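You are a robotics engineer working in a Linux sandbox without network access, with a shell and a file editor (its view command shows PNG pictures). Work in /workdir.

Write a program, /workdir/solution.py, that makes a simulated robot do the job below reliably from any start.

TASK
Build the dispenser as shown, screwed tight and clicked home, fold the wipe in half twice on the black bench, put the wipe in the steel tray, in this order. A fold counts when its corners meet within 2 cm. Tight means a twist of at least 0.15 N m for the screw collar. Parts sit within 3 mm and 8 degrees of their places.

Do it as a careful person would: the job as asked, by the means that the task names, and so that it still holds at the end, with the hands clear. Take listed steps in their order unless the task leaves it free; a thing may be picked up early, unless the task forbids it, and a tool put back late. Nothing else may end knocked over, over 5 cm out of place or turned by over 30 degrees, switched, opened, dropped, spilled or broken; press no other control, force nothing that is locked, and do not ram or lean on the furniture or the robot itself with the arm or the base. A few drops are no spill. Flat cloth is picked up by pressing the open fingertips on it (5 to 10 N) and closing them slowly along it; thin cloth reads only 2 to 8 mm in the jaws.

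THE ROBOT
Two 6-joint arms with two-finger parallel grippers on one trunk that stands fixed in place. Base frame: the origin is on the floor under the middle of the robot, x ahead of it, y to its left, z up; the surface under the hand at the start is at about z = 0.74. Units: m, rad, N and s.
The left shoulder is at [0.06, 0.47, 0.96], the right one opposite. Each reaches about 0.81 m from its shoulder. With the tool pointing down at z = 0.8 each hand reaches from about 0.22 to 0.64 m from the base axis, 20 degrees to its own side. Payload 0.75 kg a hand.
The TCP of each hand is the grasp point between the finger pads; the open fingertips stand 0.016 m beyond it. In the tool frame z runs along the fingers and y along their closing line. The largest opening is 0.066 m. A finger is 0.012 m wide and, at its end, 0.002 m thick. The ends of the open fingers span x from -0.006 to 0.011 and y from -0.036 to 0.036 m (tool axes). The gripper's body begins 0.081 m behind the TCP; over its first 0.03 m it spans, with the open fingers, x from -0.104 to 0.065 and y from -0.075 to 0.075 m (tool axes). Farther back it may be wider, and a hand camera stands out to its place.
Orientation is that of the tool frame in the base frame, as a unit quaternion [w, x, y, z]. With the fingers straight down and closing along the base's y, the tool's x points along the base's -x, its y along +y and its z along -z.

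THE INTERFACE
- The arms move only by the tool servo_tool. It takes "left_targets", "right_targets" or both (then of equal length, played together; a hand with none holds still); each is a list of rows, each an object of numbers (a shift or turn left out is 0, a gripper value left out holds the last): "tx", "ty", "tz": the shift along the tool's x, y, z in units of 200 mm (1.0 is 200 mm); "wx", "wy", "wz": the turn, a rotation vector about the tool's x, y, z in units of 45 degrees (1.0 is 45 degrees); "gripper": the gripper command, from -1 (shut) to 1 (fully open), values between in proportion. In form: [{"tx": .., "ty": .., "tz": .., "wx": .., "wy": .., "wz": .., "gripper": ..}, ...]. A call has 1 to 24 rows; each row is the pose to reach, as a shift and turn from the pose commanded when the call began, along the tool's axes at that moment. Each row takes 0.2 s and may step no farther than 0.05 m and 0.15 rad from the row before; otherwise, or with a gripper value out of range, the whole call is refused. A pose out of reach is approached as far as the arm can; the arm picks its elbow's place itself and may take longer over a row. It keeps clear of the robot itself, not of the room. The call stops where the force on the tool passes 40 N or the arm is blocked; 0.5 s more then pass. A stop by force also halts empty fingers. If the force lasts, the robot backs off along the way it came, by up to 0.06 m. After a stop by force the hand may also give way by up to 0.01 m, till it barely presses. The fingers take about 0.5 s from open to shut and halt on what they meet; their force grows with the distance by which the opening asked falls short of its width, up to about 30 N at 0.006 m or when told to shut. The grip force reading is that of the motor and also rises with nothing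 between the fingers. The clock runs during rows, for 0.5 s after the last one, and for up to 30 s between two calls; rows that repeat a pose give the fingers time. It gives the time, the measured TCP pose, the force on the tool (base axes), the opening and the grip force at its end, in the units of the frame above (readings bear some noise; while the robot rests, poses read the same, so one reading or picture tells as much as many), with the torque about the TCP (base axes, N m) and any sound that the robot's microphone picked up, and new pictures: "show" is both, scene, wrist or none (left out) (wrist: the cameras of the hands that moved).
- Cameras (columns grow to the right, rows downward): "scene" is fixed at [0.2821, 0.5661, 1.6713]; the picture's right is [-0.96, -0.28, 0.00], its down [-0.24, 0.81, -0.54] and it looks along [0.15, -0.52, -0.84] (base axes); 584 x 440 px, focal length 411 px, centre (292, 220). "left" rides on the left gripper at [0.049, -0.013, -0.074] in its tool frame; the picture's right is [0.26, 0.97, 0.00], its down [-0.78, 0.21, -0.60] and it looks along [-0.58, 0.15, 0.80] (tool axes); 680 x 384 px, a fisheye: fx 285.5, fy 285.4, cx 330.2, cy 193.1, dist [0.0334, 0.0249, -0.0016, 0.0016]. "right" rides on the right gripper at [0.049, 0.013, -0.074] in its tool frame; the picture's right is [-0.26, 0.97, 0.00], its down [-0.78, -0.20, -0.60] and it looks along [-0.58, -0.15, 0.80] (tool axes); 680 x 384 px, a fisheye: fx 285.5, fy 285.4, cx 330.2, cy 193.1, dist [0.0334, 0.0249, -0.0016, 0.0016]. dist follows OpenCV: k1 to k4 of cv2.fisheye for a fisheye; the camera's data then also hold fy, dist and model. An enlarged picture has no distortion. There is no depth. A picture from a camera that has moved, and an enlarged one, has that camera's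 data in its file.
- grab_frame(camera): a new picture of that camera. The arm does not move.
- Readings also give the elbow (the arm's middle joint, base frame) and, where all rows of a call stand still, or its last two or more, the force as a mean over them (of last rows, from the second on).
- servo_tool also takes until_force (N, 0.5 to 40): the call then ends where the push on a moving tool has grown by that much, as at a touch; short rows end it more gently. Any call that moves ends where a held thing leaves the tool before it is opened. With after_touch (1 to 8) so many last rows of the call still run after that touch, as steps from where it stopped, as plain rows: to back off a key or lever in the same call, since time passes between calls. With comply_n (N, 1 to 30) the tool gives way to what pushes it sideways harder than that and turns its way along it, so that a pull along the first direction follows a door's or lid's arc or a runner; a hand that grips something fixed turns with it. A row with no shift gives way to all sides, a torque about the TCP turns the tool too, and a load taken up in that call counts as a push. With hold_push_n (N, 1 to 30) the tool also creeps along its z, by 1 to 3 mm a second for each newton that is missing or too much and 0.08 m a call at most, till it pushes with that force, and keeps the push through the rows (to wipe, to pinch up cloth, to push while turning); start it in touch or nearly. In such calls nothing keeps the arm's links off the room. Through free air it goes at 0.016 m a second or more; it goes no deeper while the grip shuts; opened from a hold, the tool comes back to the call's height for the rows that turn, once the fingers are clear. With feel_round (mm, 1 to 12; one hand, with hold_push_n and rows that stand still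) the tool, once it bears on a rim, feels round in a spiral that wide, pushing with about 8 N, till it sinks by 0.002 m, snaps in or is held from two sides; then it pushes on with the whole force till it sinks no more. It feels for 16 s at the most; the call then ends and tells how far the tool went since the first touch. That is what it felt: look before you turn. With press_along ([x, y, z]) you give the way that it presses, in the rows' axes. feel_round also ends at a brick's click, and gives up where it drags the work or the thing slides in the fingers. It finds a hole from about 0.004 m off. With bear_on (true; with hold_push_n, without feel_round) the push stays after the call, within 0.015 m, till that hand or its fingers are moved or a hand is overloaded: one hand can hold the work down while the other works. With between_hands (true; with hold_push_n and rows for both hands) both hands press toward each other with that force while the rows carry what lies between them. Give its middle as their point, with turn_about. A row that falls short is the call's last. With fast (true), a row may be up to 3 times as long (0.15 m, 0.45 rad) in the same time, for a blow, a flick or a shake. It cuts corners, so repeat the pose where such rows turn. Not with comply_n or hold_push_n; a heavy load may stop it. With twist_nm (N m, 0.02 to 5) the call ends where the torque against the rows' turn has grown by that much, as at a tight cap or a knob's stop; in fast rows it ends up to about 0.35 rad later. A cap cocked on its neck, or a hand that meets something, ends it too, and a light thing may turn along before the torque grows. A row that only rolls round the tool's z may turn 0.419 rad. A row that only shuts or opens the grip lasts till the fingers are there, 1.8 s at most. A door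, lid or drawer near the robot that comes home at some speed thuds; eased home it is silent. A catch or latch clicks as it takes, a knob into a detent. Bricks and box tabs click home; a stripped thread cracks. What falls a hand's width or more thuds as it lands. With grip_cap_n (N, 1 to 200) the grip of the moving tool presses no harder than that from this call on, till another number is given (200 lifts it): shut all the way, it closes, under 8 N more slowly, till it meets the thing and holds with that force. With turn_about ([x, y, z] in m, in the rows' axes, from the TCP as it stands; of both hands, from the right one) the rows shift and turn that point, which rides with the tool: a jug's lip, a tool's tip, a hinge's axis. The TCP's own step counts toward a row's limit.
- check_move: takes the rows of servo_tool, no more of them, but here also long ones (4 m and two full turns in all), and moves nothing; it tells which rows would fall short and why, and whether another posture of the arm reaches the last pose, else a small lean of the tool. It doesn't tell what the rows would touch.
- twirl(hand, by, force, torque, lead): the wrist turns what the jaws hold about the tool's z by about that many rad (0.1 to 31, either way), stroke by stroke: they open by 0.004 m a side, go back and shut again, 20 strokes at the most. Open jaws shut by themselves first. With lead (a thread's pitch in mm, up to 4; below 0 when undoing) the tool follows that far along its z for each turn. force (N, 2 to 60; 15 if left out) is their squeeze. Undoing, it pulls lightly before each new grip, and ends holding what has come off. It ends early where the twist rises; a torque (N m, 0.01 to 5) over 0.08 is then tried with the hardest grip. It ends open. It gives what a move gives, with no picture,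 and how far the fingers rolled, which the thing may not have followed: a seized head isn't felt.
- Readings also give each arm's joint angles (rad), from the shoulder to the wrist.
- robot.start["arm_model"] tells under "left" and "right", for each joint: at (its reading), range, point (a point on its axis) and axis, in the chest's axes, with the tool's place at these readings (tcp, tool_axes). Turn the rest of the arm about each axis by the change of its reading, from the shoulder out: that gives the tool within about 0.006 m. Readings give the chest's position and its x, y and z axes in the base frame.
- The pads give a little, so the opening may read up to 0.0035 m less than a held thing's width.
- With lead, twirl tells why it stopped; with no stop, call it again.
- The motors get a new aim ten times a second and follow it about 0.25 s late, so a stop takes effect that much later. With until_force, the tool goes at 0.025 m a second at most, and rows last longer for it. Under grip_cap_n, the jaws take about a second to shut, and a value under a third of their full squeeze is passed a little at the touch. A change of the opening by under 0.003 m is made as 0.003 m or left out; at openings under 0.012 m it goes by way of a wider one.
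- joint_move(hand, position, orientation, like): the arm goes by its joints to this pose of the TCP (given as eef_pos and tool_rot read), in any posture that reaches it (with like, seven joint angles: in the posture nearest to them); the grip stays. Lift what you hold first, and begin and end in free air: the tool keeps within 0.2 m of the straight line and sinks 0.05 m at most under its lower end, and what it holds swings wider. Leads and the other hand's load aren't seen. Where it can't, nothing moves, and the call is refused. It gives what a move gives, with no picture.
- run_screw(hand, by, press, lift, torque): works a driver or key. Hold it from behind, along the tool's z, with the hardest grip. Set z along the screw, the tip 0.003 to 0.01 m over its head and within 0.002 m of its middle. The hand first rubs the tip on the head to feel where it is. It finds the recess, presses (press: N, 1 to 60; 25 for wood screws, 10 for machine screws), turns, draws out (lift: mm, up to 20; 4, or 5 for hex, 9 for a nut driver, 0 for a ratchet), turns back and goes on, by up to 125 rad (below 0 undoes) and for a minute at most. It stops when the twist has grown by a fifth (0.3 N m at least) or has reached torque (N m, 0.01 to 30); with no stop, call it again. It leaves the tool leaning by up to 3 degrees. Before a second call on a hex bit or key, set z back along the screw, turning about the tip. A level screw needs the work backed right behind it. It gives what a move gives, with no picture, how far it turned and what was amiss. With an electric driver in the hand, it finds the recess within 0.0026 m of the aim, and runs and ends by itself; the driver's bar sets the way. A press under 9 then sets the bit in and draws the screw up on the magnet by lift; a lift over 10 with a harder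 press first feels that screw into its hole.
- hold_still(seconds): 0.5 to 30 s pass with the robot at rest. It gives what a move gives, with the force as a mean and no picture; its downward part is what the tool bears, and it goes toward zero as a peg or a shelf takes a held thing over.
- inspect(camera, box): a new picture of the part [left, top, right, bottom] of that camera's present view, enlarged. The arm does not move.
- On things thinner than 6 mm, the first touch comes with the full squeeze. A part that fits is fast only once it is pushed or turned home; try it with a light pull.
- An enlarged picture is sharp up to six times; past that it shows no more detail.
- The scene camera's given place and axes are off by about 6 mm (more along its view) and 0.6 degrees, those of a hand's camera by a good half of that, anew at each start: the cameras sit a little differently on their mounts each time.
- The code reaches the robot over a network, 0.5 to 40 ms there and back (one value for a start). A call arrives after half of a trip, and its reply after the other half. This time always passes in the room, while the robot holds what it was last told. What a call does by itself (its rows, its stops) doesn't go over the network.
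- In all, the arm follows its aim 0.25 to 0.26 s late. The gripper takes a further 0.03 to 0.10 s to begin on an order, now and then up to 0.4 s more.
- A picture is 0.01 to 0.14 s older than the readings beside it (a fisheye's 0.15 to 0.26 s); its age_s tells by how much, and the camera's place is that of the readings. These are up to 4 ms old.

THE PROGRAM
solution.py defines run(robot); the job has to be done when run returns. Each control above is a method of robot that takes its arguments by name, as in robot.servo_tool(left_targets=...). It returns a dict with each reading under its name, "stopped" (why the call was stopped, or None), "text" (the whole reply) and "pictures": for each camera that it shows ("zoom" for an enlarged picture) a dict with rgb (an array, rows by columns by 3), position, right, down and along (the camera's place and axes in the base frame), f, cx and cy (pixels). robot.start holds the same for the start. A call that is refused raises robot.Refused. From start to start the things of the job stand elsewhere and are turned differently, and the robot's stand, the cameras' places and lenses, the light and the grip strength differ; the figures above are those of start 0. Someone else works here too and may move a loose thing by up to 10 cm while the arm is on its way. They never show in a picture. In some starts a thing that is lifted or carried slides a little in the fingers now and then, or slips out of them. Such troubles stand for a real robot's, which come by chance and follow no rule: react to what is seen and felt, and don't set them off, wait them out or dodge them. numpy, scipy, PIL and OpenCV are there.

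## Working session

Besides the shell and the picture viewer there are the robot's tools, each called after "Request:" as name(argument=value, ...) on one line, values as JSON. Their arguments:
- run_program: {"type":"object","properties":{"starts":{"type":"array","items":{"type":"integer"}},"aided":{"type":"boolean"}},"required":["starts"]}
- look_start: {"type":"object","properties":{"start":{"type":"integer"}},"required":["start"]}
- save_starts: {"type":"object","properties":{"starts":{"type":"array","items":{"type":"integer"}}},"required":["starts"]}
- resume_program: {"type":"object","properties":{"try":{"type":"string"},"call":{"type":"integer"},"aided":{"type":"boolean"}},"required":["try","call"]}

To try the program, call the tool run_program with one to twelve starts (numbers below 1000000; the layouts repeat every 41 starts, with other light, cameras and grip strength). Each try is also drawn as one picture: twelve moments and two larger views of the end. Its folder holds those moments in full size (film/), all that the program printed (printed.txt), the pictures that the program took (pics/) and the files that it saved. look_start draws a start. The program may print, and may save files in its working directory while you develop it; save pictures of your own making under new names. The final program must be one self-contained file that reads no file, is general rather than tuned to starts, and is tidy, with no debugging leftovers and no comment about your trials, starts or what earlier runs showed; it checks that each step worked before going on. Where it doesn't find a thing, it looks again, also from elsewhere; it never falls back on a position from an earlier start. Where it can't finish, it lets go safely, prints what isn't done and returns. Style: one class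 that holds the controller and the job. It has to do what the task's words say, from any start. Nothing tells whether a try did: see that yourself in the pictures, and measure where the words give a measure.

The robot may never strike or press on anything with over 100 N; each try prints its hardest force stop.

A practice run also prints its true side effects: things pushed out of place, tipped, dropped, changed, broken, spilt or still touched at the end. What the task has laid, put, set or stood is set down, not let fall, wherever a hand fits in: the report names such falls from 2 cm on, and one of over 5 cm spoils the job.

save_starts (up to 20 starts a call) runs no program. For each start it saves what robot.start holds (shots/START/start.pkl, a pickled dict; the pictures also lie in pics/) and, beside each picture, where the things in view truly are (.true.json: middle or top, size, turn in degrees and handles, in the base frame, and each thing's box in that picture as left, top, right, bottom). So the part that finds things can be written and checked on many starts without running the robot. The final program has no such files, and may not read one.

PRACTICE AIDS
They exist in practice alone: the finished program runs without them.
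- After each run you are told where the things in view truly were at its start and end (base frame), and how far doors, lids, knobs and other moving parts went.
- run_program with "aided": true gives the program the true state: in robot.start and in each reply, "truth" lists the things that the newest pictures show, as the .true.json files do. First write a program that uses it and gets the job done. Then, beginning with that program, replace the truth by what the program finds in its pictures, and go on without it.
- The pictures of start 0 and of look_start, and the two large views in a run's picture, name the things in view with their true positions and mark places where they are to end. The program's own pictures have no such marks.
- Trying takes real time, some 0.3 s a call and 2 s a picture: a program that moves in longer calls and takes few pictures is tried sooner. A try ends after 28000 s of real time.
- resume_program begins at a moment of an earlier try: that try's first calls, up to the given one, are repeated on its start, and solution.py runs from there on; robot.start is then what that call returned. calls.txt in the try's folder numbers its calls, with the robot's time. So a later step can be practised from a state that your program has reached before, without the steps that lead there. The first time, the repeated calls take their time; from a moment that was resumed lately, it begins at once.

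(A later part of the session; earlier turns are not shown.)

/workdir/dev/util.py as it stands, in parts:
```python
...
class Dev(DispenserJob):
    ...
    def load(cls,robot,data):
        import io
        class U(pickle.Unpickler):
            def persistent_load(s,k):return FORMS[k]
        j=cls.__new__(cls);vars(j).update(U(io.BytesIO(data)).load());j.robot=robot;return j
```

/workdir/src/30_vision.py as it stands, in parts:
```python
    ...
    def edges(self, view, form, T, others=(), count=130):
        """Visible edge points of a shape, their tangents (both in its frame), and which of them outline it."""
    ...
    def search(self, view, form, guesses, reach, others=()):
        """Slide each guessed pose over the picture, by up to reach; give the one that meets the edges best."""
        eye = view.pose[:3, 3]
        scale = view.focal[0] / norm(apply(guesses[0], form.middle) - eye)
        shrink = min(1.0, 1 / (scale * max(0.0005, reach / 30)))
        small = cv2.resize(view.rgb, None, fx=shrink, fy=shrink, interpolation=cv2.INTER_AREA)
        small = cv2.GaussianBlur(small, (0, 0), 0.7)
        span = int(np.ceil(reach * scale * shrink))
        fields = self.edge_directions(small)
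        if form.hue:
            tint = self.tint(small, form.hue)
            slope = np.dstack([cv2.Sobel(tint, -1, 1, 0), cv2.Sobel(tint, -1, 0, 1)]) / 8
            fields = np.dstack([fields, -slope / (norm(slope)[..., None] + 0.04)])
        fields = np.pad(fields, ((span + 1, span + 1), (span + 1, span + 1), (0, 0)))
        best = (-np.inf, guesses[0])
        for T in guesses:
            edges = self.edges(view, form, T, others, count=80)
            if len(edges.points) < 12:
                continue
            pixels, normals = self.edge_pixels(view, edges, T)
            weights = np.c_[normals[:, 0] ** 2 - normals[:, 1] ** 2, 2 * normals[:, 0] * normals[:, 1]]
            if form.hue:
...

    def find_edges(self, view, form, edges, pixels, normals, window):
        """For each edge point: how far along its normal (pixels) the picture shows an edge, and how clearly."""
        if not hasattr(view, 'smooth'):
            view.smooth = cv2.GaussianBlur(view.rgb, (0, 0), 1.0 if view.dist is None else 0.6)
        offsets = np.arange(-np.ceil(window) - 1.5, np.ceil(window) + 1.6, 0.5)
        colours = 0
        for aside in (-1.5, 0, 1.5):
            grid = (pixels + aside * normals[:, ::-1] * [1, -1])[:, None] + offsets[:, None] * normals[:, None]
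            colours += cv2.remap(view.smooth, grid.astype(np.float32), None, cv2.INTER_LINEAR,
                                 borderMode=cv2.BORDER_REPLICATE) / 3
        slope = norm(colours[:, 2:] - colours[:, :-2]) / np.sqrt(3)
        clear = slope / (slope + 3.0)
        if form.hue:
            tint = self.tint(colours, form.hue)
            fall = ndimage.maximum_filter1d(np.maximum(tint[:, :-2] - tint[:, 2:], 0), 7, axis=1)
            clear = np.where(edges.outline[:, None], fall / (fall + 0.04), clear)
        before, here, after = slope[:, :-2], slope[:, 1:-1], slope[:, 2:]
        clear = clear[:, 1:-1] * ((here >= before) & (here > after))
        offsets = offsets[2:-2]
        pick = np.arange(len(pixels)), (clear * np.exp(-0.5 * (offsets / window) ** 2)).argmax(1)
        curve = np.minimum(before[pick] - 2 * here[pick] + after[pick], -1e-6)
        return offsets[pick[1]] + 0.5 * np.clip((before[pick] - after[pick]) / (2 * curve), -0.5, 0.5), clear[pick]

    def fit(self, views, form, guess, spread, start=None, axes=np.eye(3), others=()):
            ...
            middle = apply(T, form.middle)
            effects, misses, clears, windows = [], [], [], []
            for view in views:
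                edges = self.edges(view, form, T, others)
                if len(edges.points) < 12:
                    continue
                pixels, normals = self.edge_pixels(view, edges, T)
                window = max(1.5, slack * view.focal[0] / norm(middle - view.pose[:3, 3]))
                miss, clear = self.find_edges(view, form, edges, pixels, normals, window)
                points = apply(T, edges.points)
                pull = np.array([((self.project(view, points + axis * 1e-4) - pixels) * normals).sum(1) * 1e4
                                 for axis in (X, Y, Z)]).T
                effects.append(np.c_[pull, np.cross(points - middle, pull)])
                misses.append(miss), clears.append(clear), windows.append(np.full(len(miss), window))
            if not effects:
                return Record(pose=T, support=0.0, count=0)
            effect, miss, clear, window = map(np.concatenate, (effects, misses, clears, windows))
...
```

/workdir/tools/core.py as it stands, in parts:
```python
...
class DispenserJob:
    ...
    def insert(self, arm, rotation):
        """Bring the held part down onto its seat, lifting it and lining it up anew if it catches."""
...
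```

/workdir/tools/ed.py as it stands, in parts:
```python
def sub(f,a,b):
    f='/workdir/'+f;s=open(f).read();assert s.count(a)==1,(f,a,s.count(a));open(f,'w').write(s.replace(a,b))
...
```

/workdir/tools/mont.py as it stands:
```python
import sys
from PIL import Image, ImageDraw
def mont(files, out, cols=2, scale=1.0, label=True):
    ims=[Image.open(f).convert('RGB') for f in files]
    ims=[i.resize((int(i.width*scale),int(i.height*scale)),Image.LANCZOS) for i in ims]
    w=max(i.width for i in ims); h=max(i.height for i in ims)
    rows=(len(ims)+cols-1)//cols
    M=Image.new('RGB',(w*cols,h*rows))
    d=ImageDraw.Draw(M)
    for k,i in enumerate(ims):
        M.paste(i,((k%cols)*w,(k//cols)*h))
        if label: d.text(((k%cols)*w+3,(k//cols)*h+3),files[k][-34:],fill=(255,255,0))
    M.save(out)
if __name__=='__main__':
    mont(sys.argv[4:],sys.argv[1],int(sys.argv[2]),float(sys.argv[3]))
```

```bash
cd /workdir && cat dev/util.py dev/asm1.py dev/cloth1.py tools/build.py tools/off.py tools/ed.py; cat tmp/e7.py; python tools/lay.py
```

```text
import pickle,time,traceback
np.set_printoptions(precision=4,suppress=True,linewidth=200)
NAMES=dict(bottle='dispenser bottle',pump='dispenser pump',sleeve='travel lock sleeve',collar='screw collar',dish='pump dish',cover='dust cover',wipe='wipe',tray='steel tray',stand='pump stand')
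KNOWN=('clock','left_','right_','chest','stops so far','left joints allow','right joints allow')
class Dev(DispenserJob):
    n=0;calls=0;clock=0;snaps=True
    def __init__(self,robot):
        DispenserJob.__init__(self,robot);self.scene0={k:v for k,v in robot.start['pictures']['scene'].items() if k!='rgb'}
    def call(self,control,**a):
        r=DispenserJob.call(self,control,**a);self.clock=r['clock'];self.calls+=1
        x=[l for l in r['text'].split('\n') if l and not l.startswith(KNOWN)]
        if x:self.note('  !!',control,' | '.join(x))
        return r
    def look(self,*a,**k):
        self.calls+=1;return DispenserJob.look(self,*a,**k)
    def note(self,*w):
        def f(x):
            if isinstance(x,np.ndarray) and x.dtype.kind=='f':return str(np.round(x*1000,1) if abs(x).max()<0.3 else np.round(x,3))
            if isinstance(x,float):return '%.4f'%x
            if isinstance(x,(tuple,list)):return '('+' '.join(map(f,x))+')'
            return str(x)
        open('log.txt','a').write('%d %.0fs '%(self.calls,self.clock)+' '.join(map(f,w))+'\n')
    def trace(self,tag,view,form,fit,guess,others=()):
        self.note(tag,'sup %.2f n %d'%(fit.support,fit.count),offset(guess,fit.pose,form.middle),'at',apply(fit.pose,form.middle),'#%d'%self.n)
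        im=view.rgb[...,::-1].clip(0,255).astype(np.uint8).copy();e=self.edges(view,form,fit.pose,others)
        for p in self.project(view,apply(fit.pose,e.points)):cv2.circle(im,tuple(np.round(p*16).astype(int).tolist()),22,(255,0,255),-1,cv2.LINE_AA,4)
        cv2.imwrite('t%02d_%s.jpg'%(self.n,tag.replace(' ','_')),im)
        pickle.dump(dict(view={**vars(view),'arm':view.arm.name,'smooth':None,'rgb':cv2.imencode('.jpg',view.rgb.clip(0,255).astype(np.uint8),[1,96])[1]},errors=view.arm.errors.copy(),guess=guess,fit=vars(fit),others=[([k for k in FORMS if FORMS[k] is f][0],T) for f,T in others]),open('t%02d.pkl'%self.n,'wb'));self.n+=1
    def snap(self,tag,c,size):
        sc=self.scene0;C=self.given_pose(sc);self.calls+=1
        d=apply(inverse(C),c);u=np.clip(sc['cx']+sc['f']*d[0]/d[2],20,564);v=np.clip(sc['cy']+sc['f']*d[1]/d[2],20,420);h=size/d[2]*sc['f']
        r=self.robot.inspect(camera='scene',box=[float(x) for x in(max(0,u-h*1.33),max(0,v-h),min(584,u+h*1.33),min(440,v+h))])
        cv2.imwrite('t%02d_%s.jpg'%(self.n,tag),r['pictures']['zoom']['rgb'][...,::-1]);self.n+=1
        return {k:t for t in r.get('truth',[]) for k in NAMES if NAMES[k]==t['name']}
    def probe(self,name,tag):
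        if tag=='slipped':
            T=self.snap(name+'_'+tag,self.tool(self.left)[:3,3],0.15);self.note('TRUTH slipped',self.tool(self.left)[:3,3],T.get(name));return
        if name in('bottle','pump') and tag!='done':return
        T=self.snap(name+'_'+tag,self.places['nest'].pose[:3,3]+Z*0.085,0.075)
        if 'bottle' in T:
            b=np.array(T['bottle']['centre']);self.note('TRUTH',name,tag,'bottle',b,T['bottle']['tilt'],T['bottle']['yaw'],*[(k,np.array(T[k]['centre'])-b,T[k]['tilt'],T[k]['yaw']) for k in STEPS if k in T and k in('pump',name) and k!='bottle' and norm((T[k]['centre']-b)[:2])<0.03],'#%d'%(self.n-1))
    def save(self,tag):
        keep={k:v for k,v in vars(self).items() if k!='robot'}
        class P(pickle.Pickler):
            def persistent_id(s,o):
                if isinstance(o,Record):
                    for k in FORMS:
                        if FORMS[k] is o:return k
        P(open('state_%s.pkl'%tag,'wb')).dump(keep);self.note('SAVED',tag)
    @classmethod
    def load(cls,robot,data):
        import io
        class U(pickle.Unpickler):
            def persistent_load(s,k):return FORMS[k]
        j=cls.__new__(cls);vars(j).update(U(io.BytesIO(data)).load());j.robot=robot;return j
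def run(robot):
    j=Dev(robot)
    try:
        j.survey();j.note('errors',j.left.errors,j.right.errors);j.save('survey')
        j.build_dispenser();j.park(j.left)
    except Exception:j.note(traceback.format_exc());print(traceback.format_exc()[-200:])
np.set_printoptions(precision=4,suppress=True,linewidth=200)
def run(robot):
    j=DispenserJob(robot);L,R=j.arms;n=[0]
    sc=robot.start['pictures']['scene'];C=j.given_pose(sc)
    def snap(tag,c=(0.46,-0.08,0.78),size=0.25):
        d=apply(inverse(C),c);u=sc['cx']+sc['f']*d[0]/d[2];v=sc['cy']+sc['f']*d[1]/d[2];h=size/d[2]*sc['f']
        r=robot.inspect(camera='scene',box=[float(x) for x in(max(0,u-h),max(0,v-h),min(584,u+h),min(440,v+h))])
        cv2.imwrite('s%02d_%s.png'%(n[0],tag),r['pictures']['zoom']['rgb'][...,::-1]);n[0]+=1
        w=[t for t in r.get('truth',[]) if t['name']=='wipe'];print(tag,w and {k:w[0][k] for k in w[0] if k not in('name','corners')});return w and w[0]
    j.drive([(L,j.line(L,pose([0.45,0.25,0.93],downward(0)),rows=8),None),(R,j.line(R,pose([0.45,-0.25,0.93],downward(0)),rows=8),None)])
    rng=np.random.default_rng(0)
    for i in range(8):
        g=pose([0.45,0.25,0.93]+rng.normal(0,0.012,3),downward(0));o=[]
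        for k in range(5):
            m=j.settle(L,g,tries=1,tolerance=0.0003);o.append(np.round(m*1000,1))
            if norm(m[:2])<0.0003 and abs(m[2])<0.0015:break
        print(*o,'|',np.round(L.sag*1000),np.round(L.play*1000))
    w=[t for t in robot.start['truth'] if t['name']=='wipe'][0];nl,nr,fr,fl=np.array(w['own_corners'])
    def at(arm,p,yaw,lean):
        Rm=downward(yaw,lean,azimuth(p-arm.shoulder));return pose(p-Rm[:,2]*FINGERTIP,Rm)
    def pinch(arm,T):
        j.move(arm,shifted(T,Z*0.05),opening=0.05);j.move(arm,shifted(T,Z*0.012))
        r=j.move(arm,shifted(T,-Z*0.02),speed=0.004,until_force=5,free=False);print('touch',r['stopped'],r['text'][-200:],apply(j.tool(arm),Z*FINGERTIP),arm.force)
        pa=(j.tool(arm)[:3,:3].T@-Z).tolist()
        rows=[{'gripper':j.grip_value(o)} for o in np.r_[0.05,0.05,0.05,0.05,np.linspace(0.05,0,11)[1:],0,0]]
        try:r=j.call('servo_tool',**{arm.name+'_targets':rows},hold_push_n=7,press_along=pa)
        except robot.Refused as e:
            print(e);r=j.call('servo_tool',**{arm.name+'_targets':rows},hold_push_n=7)
        j.forget_command(arm)
        print('pinch',r['stopped'],r['text'][-200:],apply(j.tool(arm),Z*FINGERTIP),arm.force,arm.width)
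        j.move(arm,shifted(T,Z*0.015));print(arm.width,apply(j.tool(arm),Z*FINGERTIP))
    ex=unit(fl-nl);ey=unit(nl-nr)
    a={'left':fl-ex*0.025-ey*0.025,'right':fr-ex*0.025+ey*0.025};b={'left':nl+ex*0.025-ey*0.025,'right':nr+ex*0.025+ey*0.025}
    T0={}
    for arm in j.arms:
        p=a[arm.name];T0[arm.name]=at(arm,p,azimuth(p-arm.shoulder),0.45 if arm is L else 0.25);print(j.strain(arm,T0[arm.name]));pinch(arm,T0[arm.name])
    snap('pinched')
    for s0,s1 in((0.03,0.3),(0.3,0.6),(0.6,0.97)):
        j.drive([(arm,np.array([j.joints(arm,shifted(T0[arm.name],(b[arm.name]-a[arm.name])*(1-np.cos(np.pi*s))/2+Z*0.115*np.sin(np.pi*s))) for s in np.linspace(s0,s1,12)]),None) for arm in j.arms]);snap('arc')
    for arm in j.arms:j.jaws(arm,0.03)
    snap('open')
    j.drive([(arm,j.line(arm,shifted(j.tool(arm),Z*0.08),rows=6),None) for arm in j.arms])
    j.drive([(L,j.line(L,pose([0.4,0.55,0.93],downward(0)),rows=16),None),(R,j.line(R,pose([0.4,-0.35,0.93],downward(0)),rows=16),None)])
    w=snap('fold1',(0.4,-0.03,0.74),0.18)
    p=nl+ex*0.075-ey*0.025;q=nr+ex*0.075+ey*0.025
    j.move(R,shifted(at(R,p,np.pi/2,0.45),Z*0.1));T=at(R,p,azimuth(p-R.shoulder),0.45);pinch(R,T);snap('pinch2')
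    for s0,s1 in((0.03,0.3),(0.3,0.6),(0.6,0.97)):
        j.drive([(R,np.array([j.joints(R,shifted(T,(q-p)*(1-np.cos(np.pi*s))/2+Z*0.115*np.sin(np.pi*s))) for s in np.linspace(s0,s1,12)]),None)]);snap('arc',(0.4,-0.03,0.78),0.18)
    j.jaws(R,0.03);j.move(R,shifted(j.tool(R),Z*0.08));j.move(R,pose([0.4,-0.35,0.93],downward(0)));w=snap('fold2',(0.38,-0.1,0.74),0.12)
    p=nr+ex*0.075+ey*0.03;T=at(R,p,np.pi/2,0.0);j.move(R,shifted(T,Z*0.1));pinch(R,T);j.move(R,shifted(T,Z*0.17),speed=0.015);snap('lift',(0.38,-0.15,0.8),0.15)
    j.move(R,pose([0.46,-0.27,0.92],T[:3,:3]),speed=0.015);j.move(R,pose([0.46,-0.28,0.87],T[:3,:3]),speed=0.015);snap('over',(0.45,-0.3,0.8),0.15)
    j.move(R,pose([0.46,-0.385,0.775],T[:3,:3]),speed=0.01);snap('down',(0.45,-0.3,0.8),0.15)
    j.jaws(R,0.04);j.move(R,shifted(j.tool(R),Z*0.1));j.move(R,pose([0.3,-0.55,0.93],downward(0)));snap('end',(0.46,-0.33,0.75),0.14)
import sys,glob
s=''.join(open(f).read() for f in sorted(glob.glob('/workdir/src/*.py')))
open('/workdir/tools/core.py','w').write(s)
for d in sys.argv[1:]: s+='\n\n'+open(f'/workdir/dev/{d}.py').read()
open('/workdir/solution.py','w').write(s)
compile(s,'solution.py','exec')
import sys,pickle,json,time; sys.path.insert(0,'/workdir/tools')
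import core
from core import *
np.set_printoptions(precision=4,suppress=True,linewidth=200)
def job(path):
    st=pickle.load(open(path,'rb'));return DispenserJob(Record(start=st))
def draw(j,view,items,scale=1,im=None,others=()):
    if im is None: im=cv2.resize(view.rgb[...,::-1].clip(0,255).astype(np.uint8),None,fx=scale,fy=scale,interpolation=cv2.INTER_AREA if scale<1 else cv2.INTER_CUBIC).copy()
    for form,T in items:
        e=j.edges(view,form,T,others)
        if not len(e.points):continue
        px,n=j.edge_pixels(view,e,T)
        for p,o in zip(px,e.outline): cv2.circle(im,tuple(np.round(((p+.5)*scale-.5)*16).astype(int).tolist()),14,(0,255,255) if o else (255,0,255),-1,cv2.LINE_AA,4)
    return im
def grid(ims,cols,out):
    ims=list(ims);h=max(i.shape[0] for i in ims);w=max(i.shape[1] for i in ims)
    ims=[np.pad(i,((0,h-i.shape[0]),(0,w-i.shape[1]),(0,0))) for i in ims]
    while len(ims)%cols:ims.append(ims[0]*0)
    cv2.imwrite(out,np.vstack([np.hstack(ims[i:i+cols]) for i in range(0,len(ims),cols)]))
STARTS=[1,2,5,6,8,10,11,12,13,14,16,19]
NAMES=dict(bottle='dispenser bottle',pump='dispenser pump',sleeve='travel lock sleeve',collar='screw collar',dish='pump dish',cover='dust cover',wipe='wipe',tray='steel tray',stand='pump stand',leaflet='dispenser leaflet')
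def survey(s,run='010'):
    d=f'/workdir/runs/{run}_start{s}/';j=job(d+'start.pkl');log=pickle.load(open(d+'log.pkl','rb'));T={}
    for l in [j.robot.start]+log:T.update({t['name']:t for t in l['truth']})
    return j,[j.make_view(getattr(j,l['arm']),l['pic']) for l in log],dict({k:T.get(v) for k,v in NAMES.items()},nest=None)
def tview(path):
    """path of a tNN_*.jpg -> job, view, record"""
    import os,glob,io
    d=os.path.dirname(path);j=state(sorted(glob.glob(d+'/state_*.pkl'))[0]);t=pickle.load(open(d+'/'+os.path.basename(path).split('_')[0]+'.pkl','rb'))
    v=Record(**t['view']);del v.smooth;v.arm=getattr(j,v.arm);v.arm.errors=t['errors'];v.rgb=cv2.imdecode(v.rgb,1).astype(np.float32);t['others']=[(FORMS[k],T) for k,T in t['others']];return j,v,t
def state(path):
    class U(pickle.Unpickler):
        def persistent_load(s,k):return FORMS[k]
    j=DispenserJob.__new__(DispenserJob);vars(j).update(U(open(path,'rb')).load());j.note=j.trace=j.probe=lambda *a:None;return j
def sub(f,a,b):
    f='/workdir/'+f;s=open(f).read();assert s.count(a)==1,(f,a,s.count(a));open(f,'w').write(s.replace(a,b))
def method(f,name,text):
    """replace a whole method (or delete it if text is empty)"""
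    import re
    f='/workdir/'+f;s=open(f).read()
    m=re.search(r'(    @staticmethod\n)?    def %s\(.*?(?=\n    def |\n    @|\n    # -----|\Z)'%name,s,re.S);assert m,name
    t=text.strip('\n')
    open(f,'w').write(s[:m.start()]+t+'\n'+s[m.end():] if t else s[:m.start()-1]+s[m.end():])
import sys,glob,re;sys.path.insert(0,'tools')
from off import *
F=FORMS['sleeve'];mk=lambda lines:Record(**{**vars(F),'lines':lines,'sunk':[]})
for d in sorted(glob.glob('runs/01[37]_*')):
    fs=sorted(glob.glob(d+'/t*sight_sleeve.jpg'),key=lambda f:int(re.search(r'/t(\d+)',f)[1]))
    if not fs:continue
    for f in fs:
        j,v,t=tview(f)
        if t['guess'][2,3]<0.8:continue
        o=[]
        for form in(F,Record(**{**vars(F),"hue":None}),mk([ring(25.1,7.4),ring(25.1,10.55)]),Record(**{**vars(mk([ring(25.1,7.4),ring(25.1,10.55)])),"hue":None})):
            st=j.search(v,form,[t['guess']],0.012,t['others']);r=j.fit([v],form,t['guess'],(0.01,0.01,0.004,0.05,0.05,0.1),st,others=t['others'])
            o.append('%.2f z%.1f t%.2f'%(r.support,(r.pose-t['guess'])[2,3]*1e3,np.arccos(r.pose[2,2])))
        print(f[5:16],' | '.join(o))
 0 bot 0.59,0.21 y-68 | pump 0.66,0.36 y157 T81 | sl 0.44,0.38 | col 0.51,0.38 | dish 0.32,0.24 | cov 0.35,0.38 | st 0.58,0.39 | w 0.46,-0.04 | tr 0.46,-0.34 y-90 |  [0.602, 0.0, 0.74] -90.0
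 1 bot 0.46,0.36 y-137 | pump 0.51,0.12 y75 T81 | sl 0.38,0.37 | col 0.59,0.17 | dish 0.44,0.44 | cov 0.32,0.27 | st 0.58,0.39 | w 0.44,-0.04 | tr 0.46,-0.34 y-90 |  [0.602, 0.0, 0.74] -90.0
 2 bot 0.44,0.38 y32 | pump 0.58,0.51 y17 T81 | sl 0.43,0.30 | col 0.70,0.19 | dish 0.42,0.20 | cov 0.75,0.50 | st 0.64,0.39 | w 0.50,-0.03 | tr None  [0.652, 0.0, 0.74] -90.0
 3 bot 0.49,0.41 y-89 | pump 0.34,0.50 y-64 T81 | sl 0.34,0.18 | col 0.37,0.24 | dish 0.35,0.36 | cov 0.57,0.19 | st 0.58,0.39 | w 0.49,-0.02 | tr 0.46,-0.34 y-90 |  [0.602, 0.0, 0.74] -90.0
 4 bot 0.49,0.53 y21 | pump 0.38,0.30 y-46 T81 | sl 0.38,0.53 | col 0.57,0.28 | dish 0.30,0.18 | cov 0.44,0.42 | st 0.54,0.39 | w 0.45,-0.02 | tr 0.41,-0.34 y-90 |  [0.552, 0.0, 0.74] -90.0
 5 bot 0.33,0.37 y-122 | pump 0.41,0.23 y114 T81 | sl 0.51,0.43 | col 0.55,0.35 | dish 0.59,0.23 | cov 0.53,0.53 | st 0.58,0.44 | w 0.51,0.01 | tr 0.46,-0.28 y-90 |  [0.602, 0.05, 0.74] -90.0
 6 bot 0.42,0.24 y115 | pump 0.49,0.15 y-109 T84 | sl 0.51,0.01 | col 0.53,0.30 | dish 0.37,0.34 | cov 0.56,0.17 | st 0.64,0.24 | w 0.56,-0.19 | tr None  [0.652, -0.15, 0.74] -90.0
 7 bot 0.40,0.34 y103 | pump 0.37,0.18 y-102 T81 | sl 0.32,0.35 | col 0.31,0.42 | dish 0.55,0.18 | cov 0.55,0.26 | st 0.58,0.39 | w 0.43,-0.01 | tr 0.46,-0.34 y-90 |  [0.602, 0.0, 0.74] -90.0
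 8 bot 0.32,0.52 y151 | pump 0.60,0.22 y102 T81 | sl 0.60,0.17 | col 0.31,0.22 | dish 0.62,0.35 | cov 0.41,0.45 | st 0.54,0.44 | w 0.39,0.02 | tr 0.41,-0.28 y-90 |  [0.552, 0.05, 0.74] -90.0
 9 bot 0.40,0.44 y77 | pump 0.65,0.47 y177 T81 | sl 0.37,0.29 | col 0.31,0.26 | dish 0.51,0.48 | cov 0.59,0.32 | st 0.58,0.44 | w 0.45,0.04 | tr 0.46,-0.28 y-90 |  [0.602, 0.05, 0.74] -90.0
10 bot 0.30,0.48 y58 | pump 0.44,0.23 y129 T81 | sl 0.69,0.43 | col 0.25,0.22 | dish 0.34,0.22 | cov 0.29,0.32 | st 0.54,0.44 | w 0.46,0.01 | tr 0.41,-0.28 y-90 |  [0.552, 0.05, 0.74] -90.0
11 bot 0.41,0.27 y89 | pump 0.56,0.36 y-143 T81 | sl 0.42,0.40 | col 0.26,0.33 | dish 0.33,0.08 | cov 0.33,0.22 | st 0.54,0.29 | w 0.47,-0.10 | tr 0.41,-0.43 y-90 |  [0.552, -0.1, 0.74] -90.0
12 bot 0.49,0.25 y-178 | pump 0.30,0.32 y6 T81 | sl 0.71,0.49 | col 0.39,0.55 | dish 0.48,0.53 | cov 0.36,0.46 | st 0.54,0.44 | w 0.38,0.01 | tr 0.41,-0.28 y-90 |  [0.552, 0.05, 0.74] -90.0
13 bot 0.57,0.31 y61 | pump 0.66,0.10 y50 T81 | sl 0.42,0.39 | col 0.66,0.39 | dish 0.45,0.09 | cov 0.43,0.18 | st None w 0.53,-0.13 | tr None  [0.702, -0.1, 0.74] -90.0
14 bot 0.31,0.15 y109 | pump 0.59,0.10 y-45 T81 | sl 0.46,0.38 | col 0.58,0.16 | dish 0.40,0.11 | cov 0.63,0.42 | st None w 0.51,-0.13 | tr 0.46,-0.43 y-90 |  [0.602, -0.1, 0.74] -90.0
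15 bot 0.58,0.50 y72 | pump 0.36,0.17 y-93 T81 | sl 0.40,0.31 | col 0.31,0.35 | dish 0.58,0.19 | cov 0.69,0.39 | st 0.58,0.39 | w 0.47,-0.05 | tr 0.46,-0.34 y-90 |  [0.602, 0.0, 0.74] -90.0
16 bot 0.69,0.47 y1 | pump 0.35,0.53 y19 T81 | sl 0.60,0.20 | col 0.38,0.35 | dish 0.31,0.21 | cov 0.67,0.10 | st 0.58,0.39 | w 0.48,-0.03 | tr 0.46,-0.34 y-90 |  [0.602, 0.0, 0.74] -90.0
17 bot 0.37,0.39 y78 | pump 0.51,0.17 y-178 T81 | sl 0.49,0.43 | col 0.51,0.30 | dish 0.37,0.30 | cov 0.66,0.19 | st 0.58,0.34 | w 0.47,-0.10 | tr None  [0.602, -0.05, 0.74] -90.0
18 bot 0.32,0.26 y-172 | pump 0.42,0.47 y-24 T81 | sl 0.47,0.36 | col 0.56,0.26 | dish 0.32,0.40 | cov 0.55,0.35 | st 0.54,0.44 | w 0.46,0.00 | tr 0.41,-0.28 y-90 |  [0.552, 0.05, 0.74] -90.0
19 bot 0.36,0.34 y-123 | pump 0.55,0.40 y-162 T81 | sl 0.66,0.16 | col 0.47,0.38 | dish 0.46,0.26 | cov 0.65,0.24 | st 0.64,0.39 | w 0.53,-0.06 | tr None  [0.652, 0.0, 0.74] -90.0
```

View /workdir/start0/pics/000_scene.png

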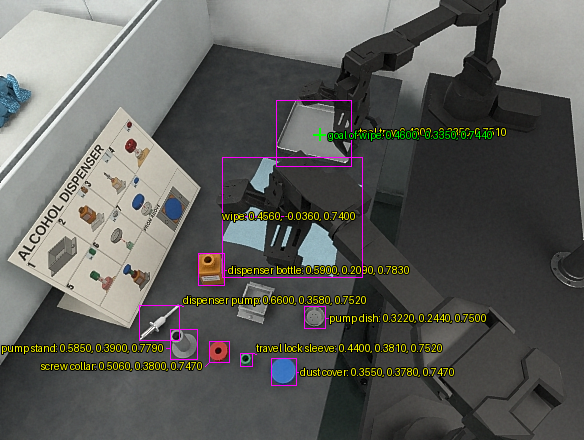

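```bash
cd /workdir && export OMP_NUM_THREADS=1 OPENBLAS_NUM_THREADS=1 && python - <<'E'
import sys;sys.path.insert(0,'tools')
from ed import *
sub('src/30_vision.py','''        if form.hue:
            tint = self.tint(colours, form.hue)
            fall = ndimage.maximum_filter1d(np.maximum(tint[:, :-2] - tint[:, 2:], 0), 7, axis=1)
            clear = np.where(edges.outline[:, None], fall / (fall + 0.04), clear)
''','')
sub('src/30_vision.py','def find_edges(self, view, form, edges, pixels, normals, window):','def find_edges(view, pixels, normals, window):')
sub('src/30_vision.py','    def find_edges(','    @staticmethod\n    def find_edges(')
sub('src/30_vision.py','self.find_edges(view, form, edges, pixels, normals, window)','self.find_edges(view, pixels, normals, window)')
E
python tools/build.py; python tmp/e7.py; ls runs/008_start0; cat runs/008_start0/printed.txt | cut -c1-400 | tail -40
```

```text
013_start11 0.86 z0.5 t0.00 | 0.86 z0.5 t0.00 | 0.90 z0.5 t0.00 | 0.90 z0.5 t0.00
013_start13 0.98 z0.6 t0.00 | 0.98 z0.6 t0.00 | 0.98 z0.6 t0.00 | 0.97 z0.6 t0.00
013_start14 0.91 z0.7 t0.00 | 0.91 z0.7 t0.00 | 0.93 z0.7 t0.00 | 0.93 z0.7 t0.00
013_start16 0.90 z0.7 t0.00 | 0.90 z0.7 t0.00 | 0.92 z0.7 t0.00 | 0.92 z0.7 t0.00
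013_start43 0.83 z0.5 t0.00 | 0.83 z0.5 t0.00 | 0.85 z0.5 t0.00 | 0.86 z0.5 t0.00
013_start47 0.94 z0.5 t0.01 | 0.95 z0.5 t0.01 | 0.97 z0.5 t0.01 | 0.97 z0.5 t0.01
013_start51 0.85 z1.1 t0.01 | 0.84 z1.1 t0.01 | 0.89 z1.1 t0.01 | 0.88 z1.1 t0.01
013_start53 0.89 z0.8 t0.00 | 0.89 z0.8 t0.00 | 0.91 z0.8 t0.00 | 0.91 z0.8 t0.00
013_start8/ 0.88 z0.3 t0.01 | 0.88 z0.3 t0.01 | 0.90 z0.3 t0.01 | 0.91 z0.3 t0.01
017_start1/ 0.90 z0.7 t0.00 | 0.90 z0.7 t0.00 | 0.92 z0.7 t0.00 | 0.92 z0.7 t0.00
017_start13 0.98 z0.5 t0.00 | 0.98 z0.5 t0.00 | 0.98 z0.5 t0.00 | 0.98 z0.5 t0.00
017_start19 0.88 z0.9 t0.01 | 0.88 z0.9 t0.01 | 0.90 z0.9 t0.01 | 0.90 z0.9 t0.01
017_start47 0.90 z0.3 t0.01 | 0.90 z0.3 t0.01 | 0.93 z0.3 t0.01 | 0.93 z0.3 t0.01
017_start5/ 0.91 z0.5 t0.01 | 0.91 z0.5 t0.01 | 0.94 z0.5 t0.01 | 0.94 z0.5 t0.01
017_start51 0.84 z0.4 t0.01 | 0.84 z0.4 t0.01 | 0.87 z0.4 t0.01 | 0.87 z0.4 t0.01
calls.txt
film
film.png
pics
printed.txt
s00_pinched.png
s01_arc.png
s02_arc.png
s03_arc.png
s04_open.png
s05_fold1.png
s06_pinch2.png
s07_arc.png
s08_arc.png
s09_arc.png
s10_fold2.png
s11_lift.png
s12_over.png
s13_down.png
s14_end.png
solution.py
left joints allow a turn about the tool's z of: [2.967, -2.967]
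chest position: [-0.0, 0.0, 0.9599]
chest axes: [[1.0, 0.0, 0.0002], [0.0, 1.0, 0.0], [-0.0002, 0.0, 1.0]] [0.5914 0.082  0.7452] [-5.81  3.99  7.67] 0.0018
0.0018 [0.5799 0.0893 0.7454]
0.34828377165056573
touch stopped in row 5 (right hand): the force on the tool changed by as much as was asked; the commanded pose now lies on the row's line, as far along as the tool got .0], [0.0, 1.0, 0.0], [0.0, 0.0, 1.0]]
stopped in row 5 (right hand): the force on the tool changed by as much as was asked; the commanded pose now lies on the row's line, as far along as the tool got [ 0.5731 -0.1653  0.7431] [ 0.6 -0.5 -0.8]
pinch None ow: [0.2991, -0.328, 1.0871]
right joints allow a turn about the tool's z of: [2.967, -2.967]
chest position: [-0.0, 0.0, 0.9599]
chest axes: [[1.0, 0.0, 0.0002], [0.0, 1.0, 0.0], [-0.0002, 0.0, 1.0]] [ 0.5807 -0.1598  0.7431] [-5.29 -3.35  7.75] 0.0014
0.0014 [ 0.5686 -0.1677  0.7427]
pinched {'centre': [0.464, -0.039, 0.741], 'top_z': 0.754, 'own_corners': [[0.313, 0.119, 0.741], [0.311, -0.184, 0.741], [0.585, -0.181, 0.741], [0.582, 0.103, 0.741]], 'lies_open': 0.96}
arc {'centre': [0.445, -0.038, 0.771], 'top_z': 0.84, 'own_corners': [[0.313, 0.119, 0.741], [0.31, -0.184, 0.741], [0.533, -0.173, 0.814], [0.542, 0.1, 0.81]], 'lies_open': 0.77}
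arc {'centre': [0.39, -0.034, 0.784], 'top_z': 0.865, 'own_corners': [[0.312, 0.119, 0.741], [0.311, -0.184, 0.741], [0.423, -0.165, 0.839], [0.429, 0.107, 0.833]], 'lies_open': 0.41}
arc {'centre': [0.344, -0.032, 0.744], 'top_z': 0.766, 'own_corners': [[0.312, 0.119, 0.741], [0.312, -0.182, 0.741], [0.336, -0.166, 0.742], [0.342, 0.115, 0.742]], 'lies_open': 0.42}
open {'centre': [0.343, -0.032, 0.743], 'top_z': 0.759, 'own_corners': [[0.312, 0.119, 0.741], [0.311, -0.182, 0.741], [0.337, -0.168, 0.743], [0.342, 0.119, 0.743]], 'lies_open': 0.45}
fold1 {'centre': [0.343, -0.032, 0.743], 'top_z': 0.759, 'own_corners': [[0.312, 0.119, 0.741], [0.311, -0.182, 0.741], [0.337, -0.168, 0.743], [0.342, 0.119, 0.743]], 'lies_open': 0.45}
touch stopped in row 3 (right hand): the force on the tool changed by as much as was asked; the commanded pose now lies on the row's line, as far along as the tool got .0], [0.0, 1.0, 0.0], [0.0, 0.0, 1.0]]
stopped in row 3 (right hand): the force on the tool changed by as much as was asked; the commanded pose now lies on the row's line, as far along as the tool got [0.3809 0.0962 0.7491] [ 2.9  6.7 -2.8]
pinch None 1, -0.2191, 1.0609]
right joints allow a turn about the tool's z of: [2.967, -2.967]
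chest position: [0.0001, 0.0, 0.9599]
chest axes: [[1.0, 0.0, 0.0001], [0.0, 1.0, 0.0001], [-0.0001, -0.0001, 1.0]] [0.3865 0.1059 0.7439] [-3.53 -6.54  7.51] 0.0014
0.0014 [0.3764 0.0945 0.7434]
pinch2 {'centre': [0.343, -0.015, 0.744], 'top_z': 0.761, 'own_corners': [[0.302, 0.129, 0.741], [0.328, -0.164, 0.741], [0.351, -0.148, 0.743], [0.339, 0.128, 0.741]], 'lies_open': 0.42}
arc {'centre': [0.347, -0.029, 0.76], 'top_z': 0.83, 'own_corners': [[0.36, 0.126, 0.741], [0.328, -0.164, 0.741], [0.351, -0.148, 0.743], [0.366, 0.037, 0.774]], 'lies_open': 0.36}
arc {'centre': [0.345, -0.075, 0.776], 'top_z': 0.856, 'own_corners': [[0.399, 0.002, 0.749], [0.328, -0.164, 0.741], [0.351, -0.148, 0.743], [0.364, -0.062, 0.805]], 'lies_open': 0.22}
arc {'centre': [0.347, -0.124, 0.747], 'top_z': 0.77, 'own_corners': [[0.391, -0.055, 0.757], [0.322, -0.164, 0.741], [0.348, -0.15, 0.742], [0.358, -0.144, 0.761]], 'lies_open': 0.19}
fold2 {'centre': [0.347, -0.124, 0.747], 'top_z': 0.777, 'own_corners': [[0.39, -0.053, 0.756], [0.322, -0.164, 0.741], [0.348, -0.15, 0.743], [0.352, -0.142, 0.757]], 'lies_open': 0.2}
touch stopped in row 3 (right hand): the force on the tool changed by as much as was asked; the commanded pose now lies on the row's line, as far along as the tool got .0], [0.0, 1.0, 0.0], [0.0, 0.0, 1.0]]
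stopped in row 3 (right hand): the force on the tool changed by as much as was asked; the commanded pose now lies on the row's line, as far along as the tool got [ 0.366  -0.1516  0.7484] [-2.  -2.4 -1.6]
pinch stopped in row 11 (right hand): the held thing left the tool; the commanded pose is now the measured one n: [0.0001, 0.0, 0.9599]
chest axes: [[1.0, 0.0, 0.0001], [0.0, 1.0, 0.0], [-0.0001, 0.0, 1.0]]
stopped in row 11 (right hand): the held thing left the tool; the commanded pose is now the measured one [ 0.3693 -0.1457  0.743 ] [-3.37 -3.84  7.13] 0.014
0.0162 [ 0.3698 -0.1503  0.754 ]
lift {'centre': [0.355, -0.123, 0.747], 'top_z': 0.774, 'own_corners': [[0.399, -0.056, 0.76], [0.327, -0.159, 0.741], [0.354, -0.149, 0.743], [0.365, -0.15, 0.757]], 'lies_open': 0.2}
over {'centre': [0.355, -0.123, 0.747], 'top_z': 0.774, 'own_corners': [[0.399, -0.056, 0.76], [0.327, -0.159, 0.741], [0.354, -0.149, 0.743], [0.365, -0.15, 0.757]], 'lies_open': 0.2}
down {'centre': [0.355, -0.123, 0.747], 'top_z': 0.774, 'own_corners': [[0.399, -0.056, 0.76], [0.327, -0.159, 0.741], [0.354, -0.149, 0.743], [0.365, -0.15, 0.757]], 'lies_open': 0.2}
end {'centre': [0.355, -0.123, 0.747], 'top_z': 0.774, 'own_corners': [[0.399, -0.056, 0.76], [0.327, -0.159, 0.741], [0.354, -0.149, 0.743], [0.365, -0.15, 0.757]], 'lies_open': 0.2}
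```

```bash
cd /workdir && python tools/mont.py tmp/m.jpg 4 0.55 runs/008_start0/s0[0-9]*.png runs/008_start0/s1[01]*.png; python - <<'E'
import json,glob
for s in range(20):
    for f in glob.glob(f'/workdir/shots/{s}/pics/*scene*.true.json'):
        t=json.load(open(f))
        t=t if isinstance(t,list) else t.get('things',t)
        for x in t:
            if x['name']=='wipe':
                print(s,[c[:2] for c in x['own_corners']]) if s else print(x)
E
```

```text
{'name': 'wipe', 'centre': [0.456, -0.036, 0.74], 'corners': [[0.294, -0.175, 0.741], [0.597, -0.193, 0.741], [0.609, 0.11, 0.741], [0.306, 0.127, 0.741]], 'top_z': 0.741, 'own_corners': [[0.306, 0.127, 0.741], [0.294, -0.175, 0.741], [0.597, -0.193, 0.741], [0.609, 0.11, 0.741]], 'lies_open': 1.0, 'box': [222, 157, 362, 277]}
1 [[0.286, 0.12], [0.273, -0.183], [0.577, -0.201], [0.589, 0.101]]
2 [[0.323, 0.108], [0.365, -0.192], [0.667, -0.155], [0.625, 0.145]]
3 [[0.327, 0.135], [0.334, -0.167], [0.637, -0.167], [0.631, 0.136]]
4 [[0.285, 0.129], [0.298, -0.173], [0.601, -0.166], [0.589, 0.137]]
5 [[0.36, 0.174], [0.353, -0.129], [0.657, -0.141], [0.663, 0.161]]
6 [[0.406, -0.032], [0.399, -0.335], [0.702, -0.348], [0.71, -0.045]]
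7 [[0.261, 0.143], [0.277, -0.159], [0.581, -0.149], [0.565, 0.153]]
8 [[0.211, 0.16], [0.248, -0.14], [0.551, -0.109], [0.513, 0.192]]
9 [[0.303, 0.209], [0.277, -0.092], [0.579, -0.124], [0.606, 0.177]]
10 [[0.304, 0.168], [0.3, -0.134], [0.604, -0.144], [0.608, 0.159]]
11 [[0.312, 0.058], [0.307, -0.245], [0.611, -0.255], [0.615, 0.047]]
12 [[0.203, 0.154], [0.235, -0.147], [0.537, -0.121], [0.505, 0.18]]
13 [[0.361, 0.021], [0.376, -0.281], [0.68, -0.271], [0.664, 0.031]]
14 [[0.363, 0.037], [0.345, -0.265], [0.648, -0.289], [0.666, 0.013]]
15 [[0.3, 0.093], [0.319, -0.209], [0.622, -0.195], [0.603, 0.107]]
16 [[0.328, 0.132], [0.329, -0.171], [0.633, -0.175], [0.631, 0.127]]
17 [[0.31, 0.063], [0.31, -0.24], [0.614, -0.246], [0.614, 0.057]]
18 [[0.298, 0.157], [0.304, -0.145], [0.608, -0.145], [0.602, 0.158]]
19 [[0.366, 0.099], [0.37, -0.204], [0.674, -0.205], [0.67, 0.098]]
```

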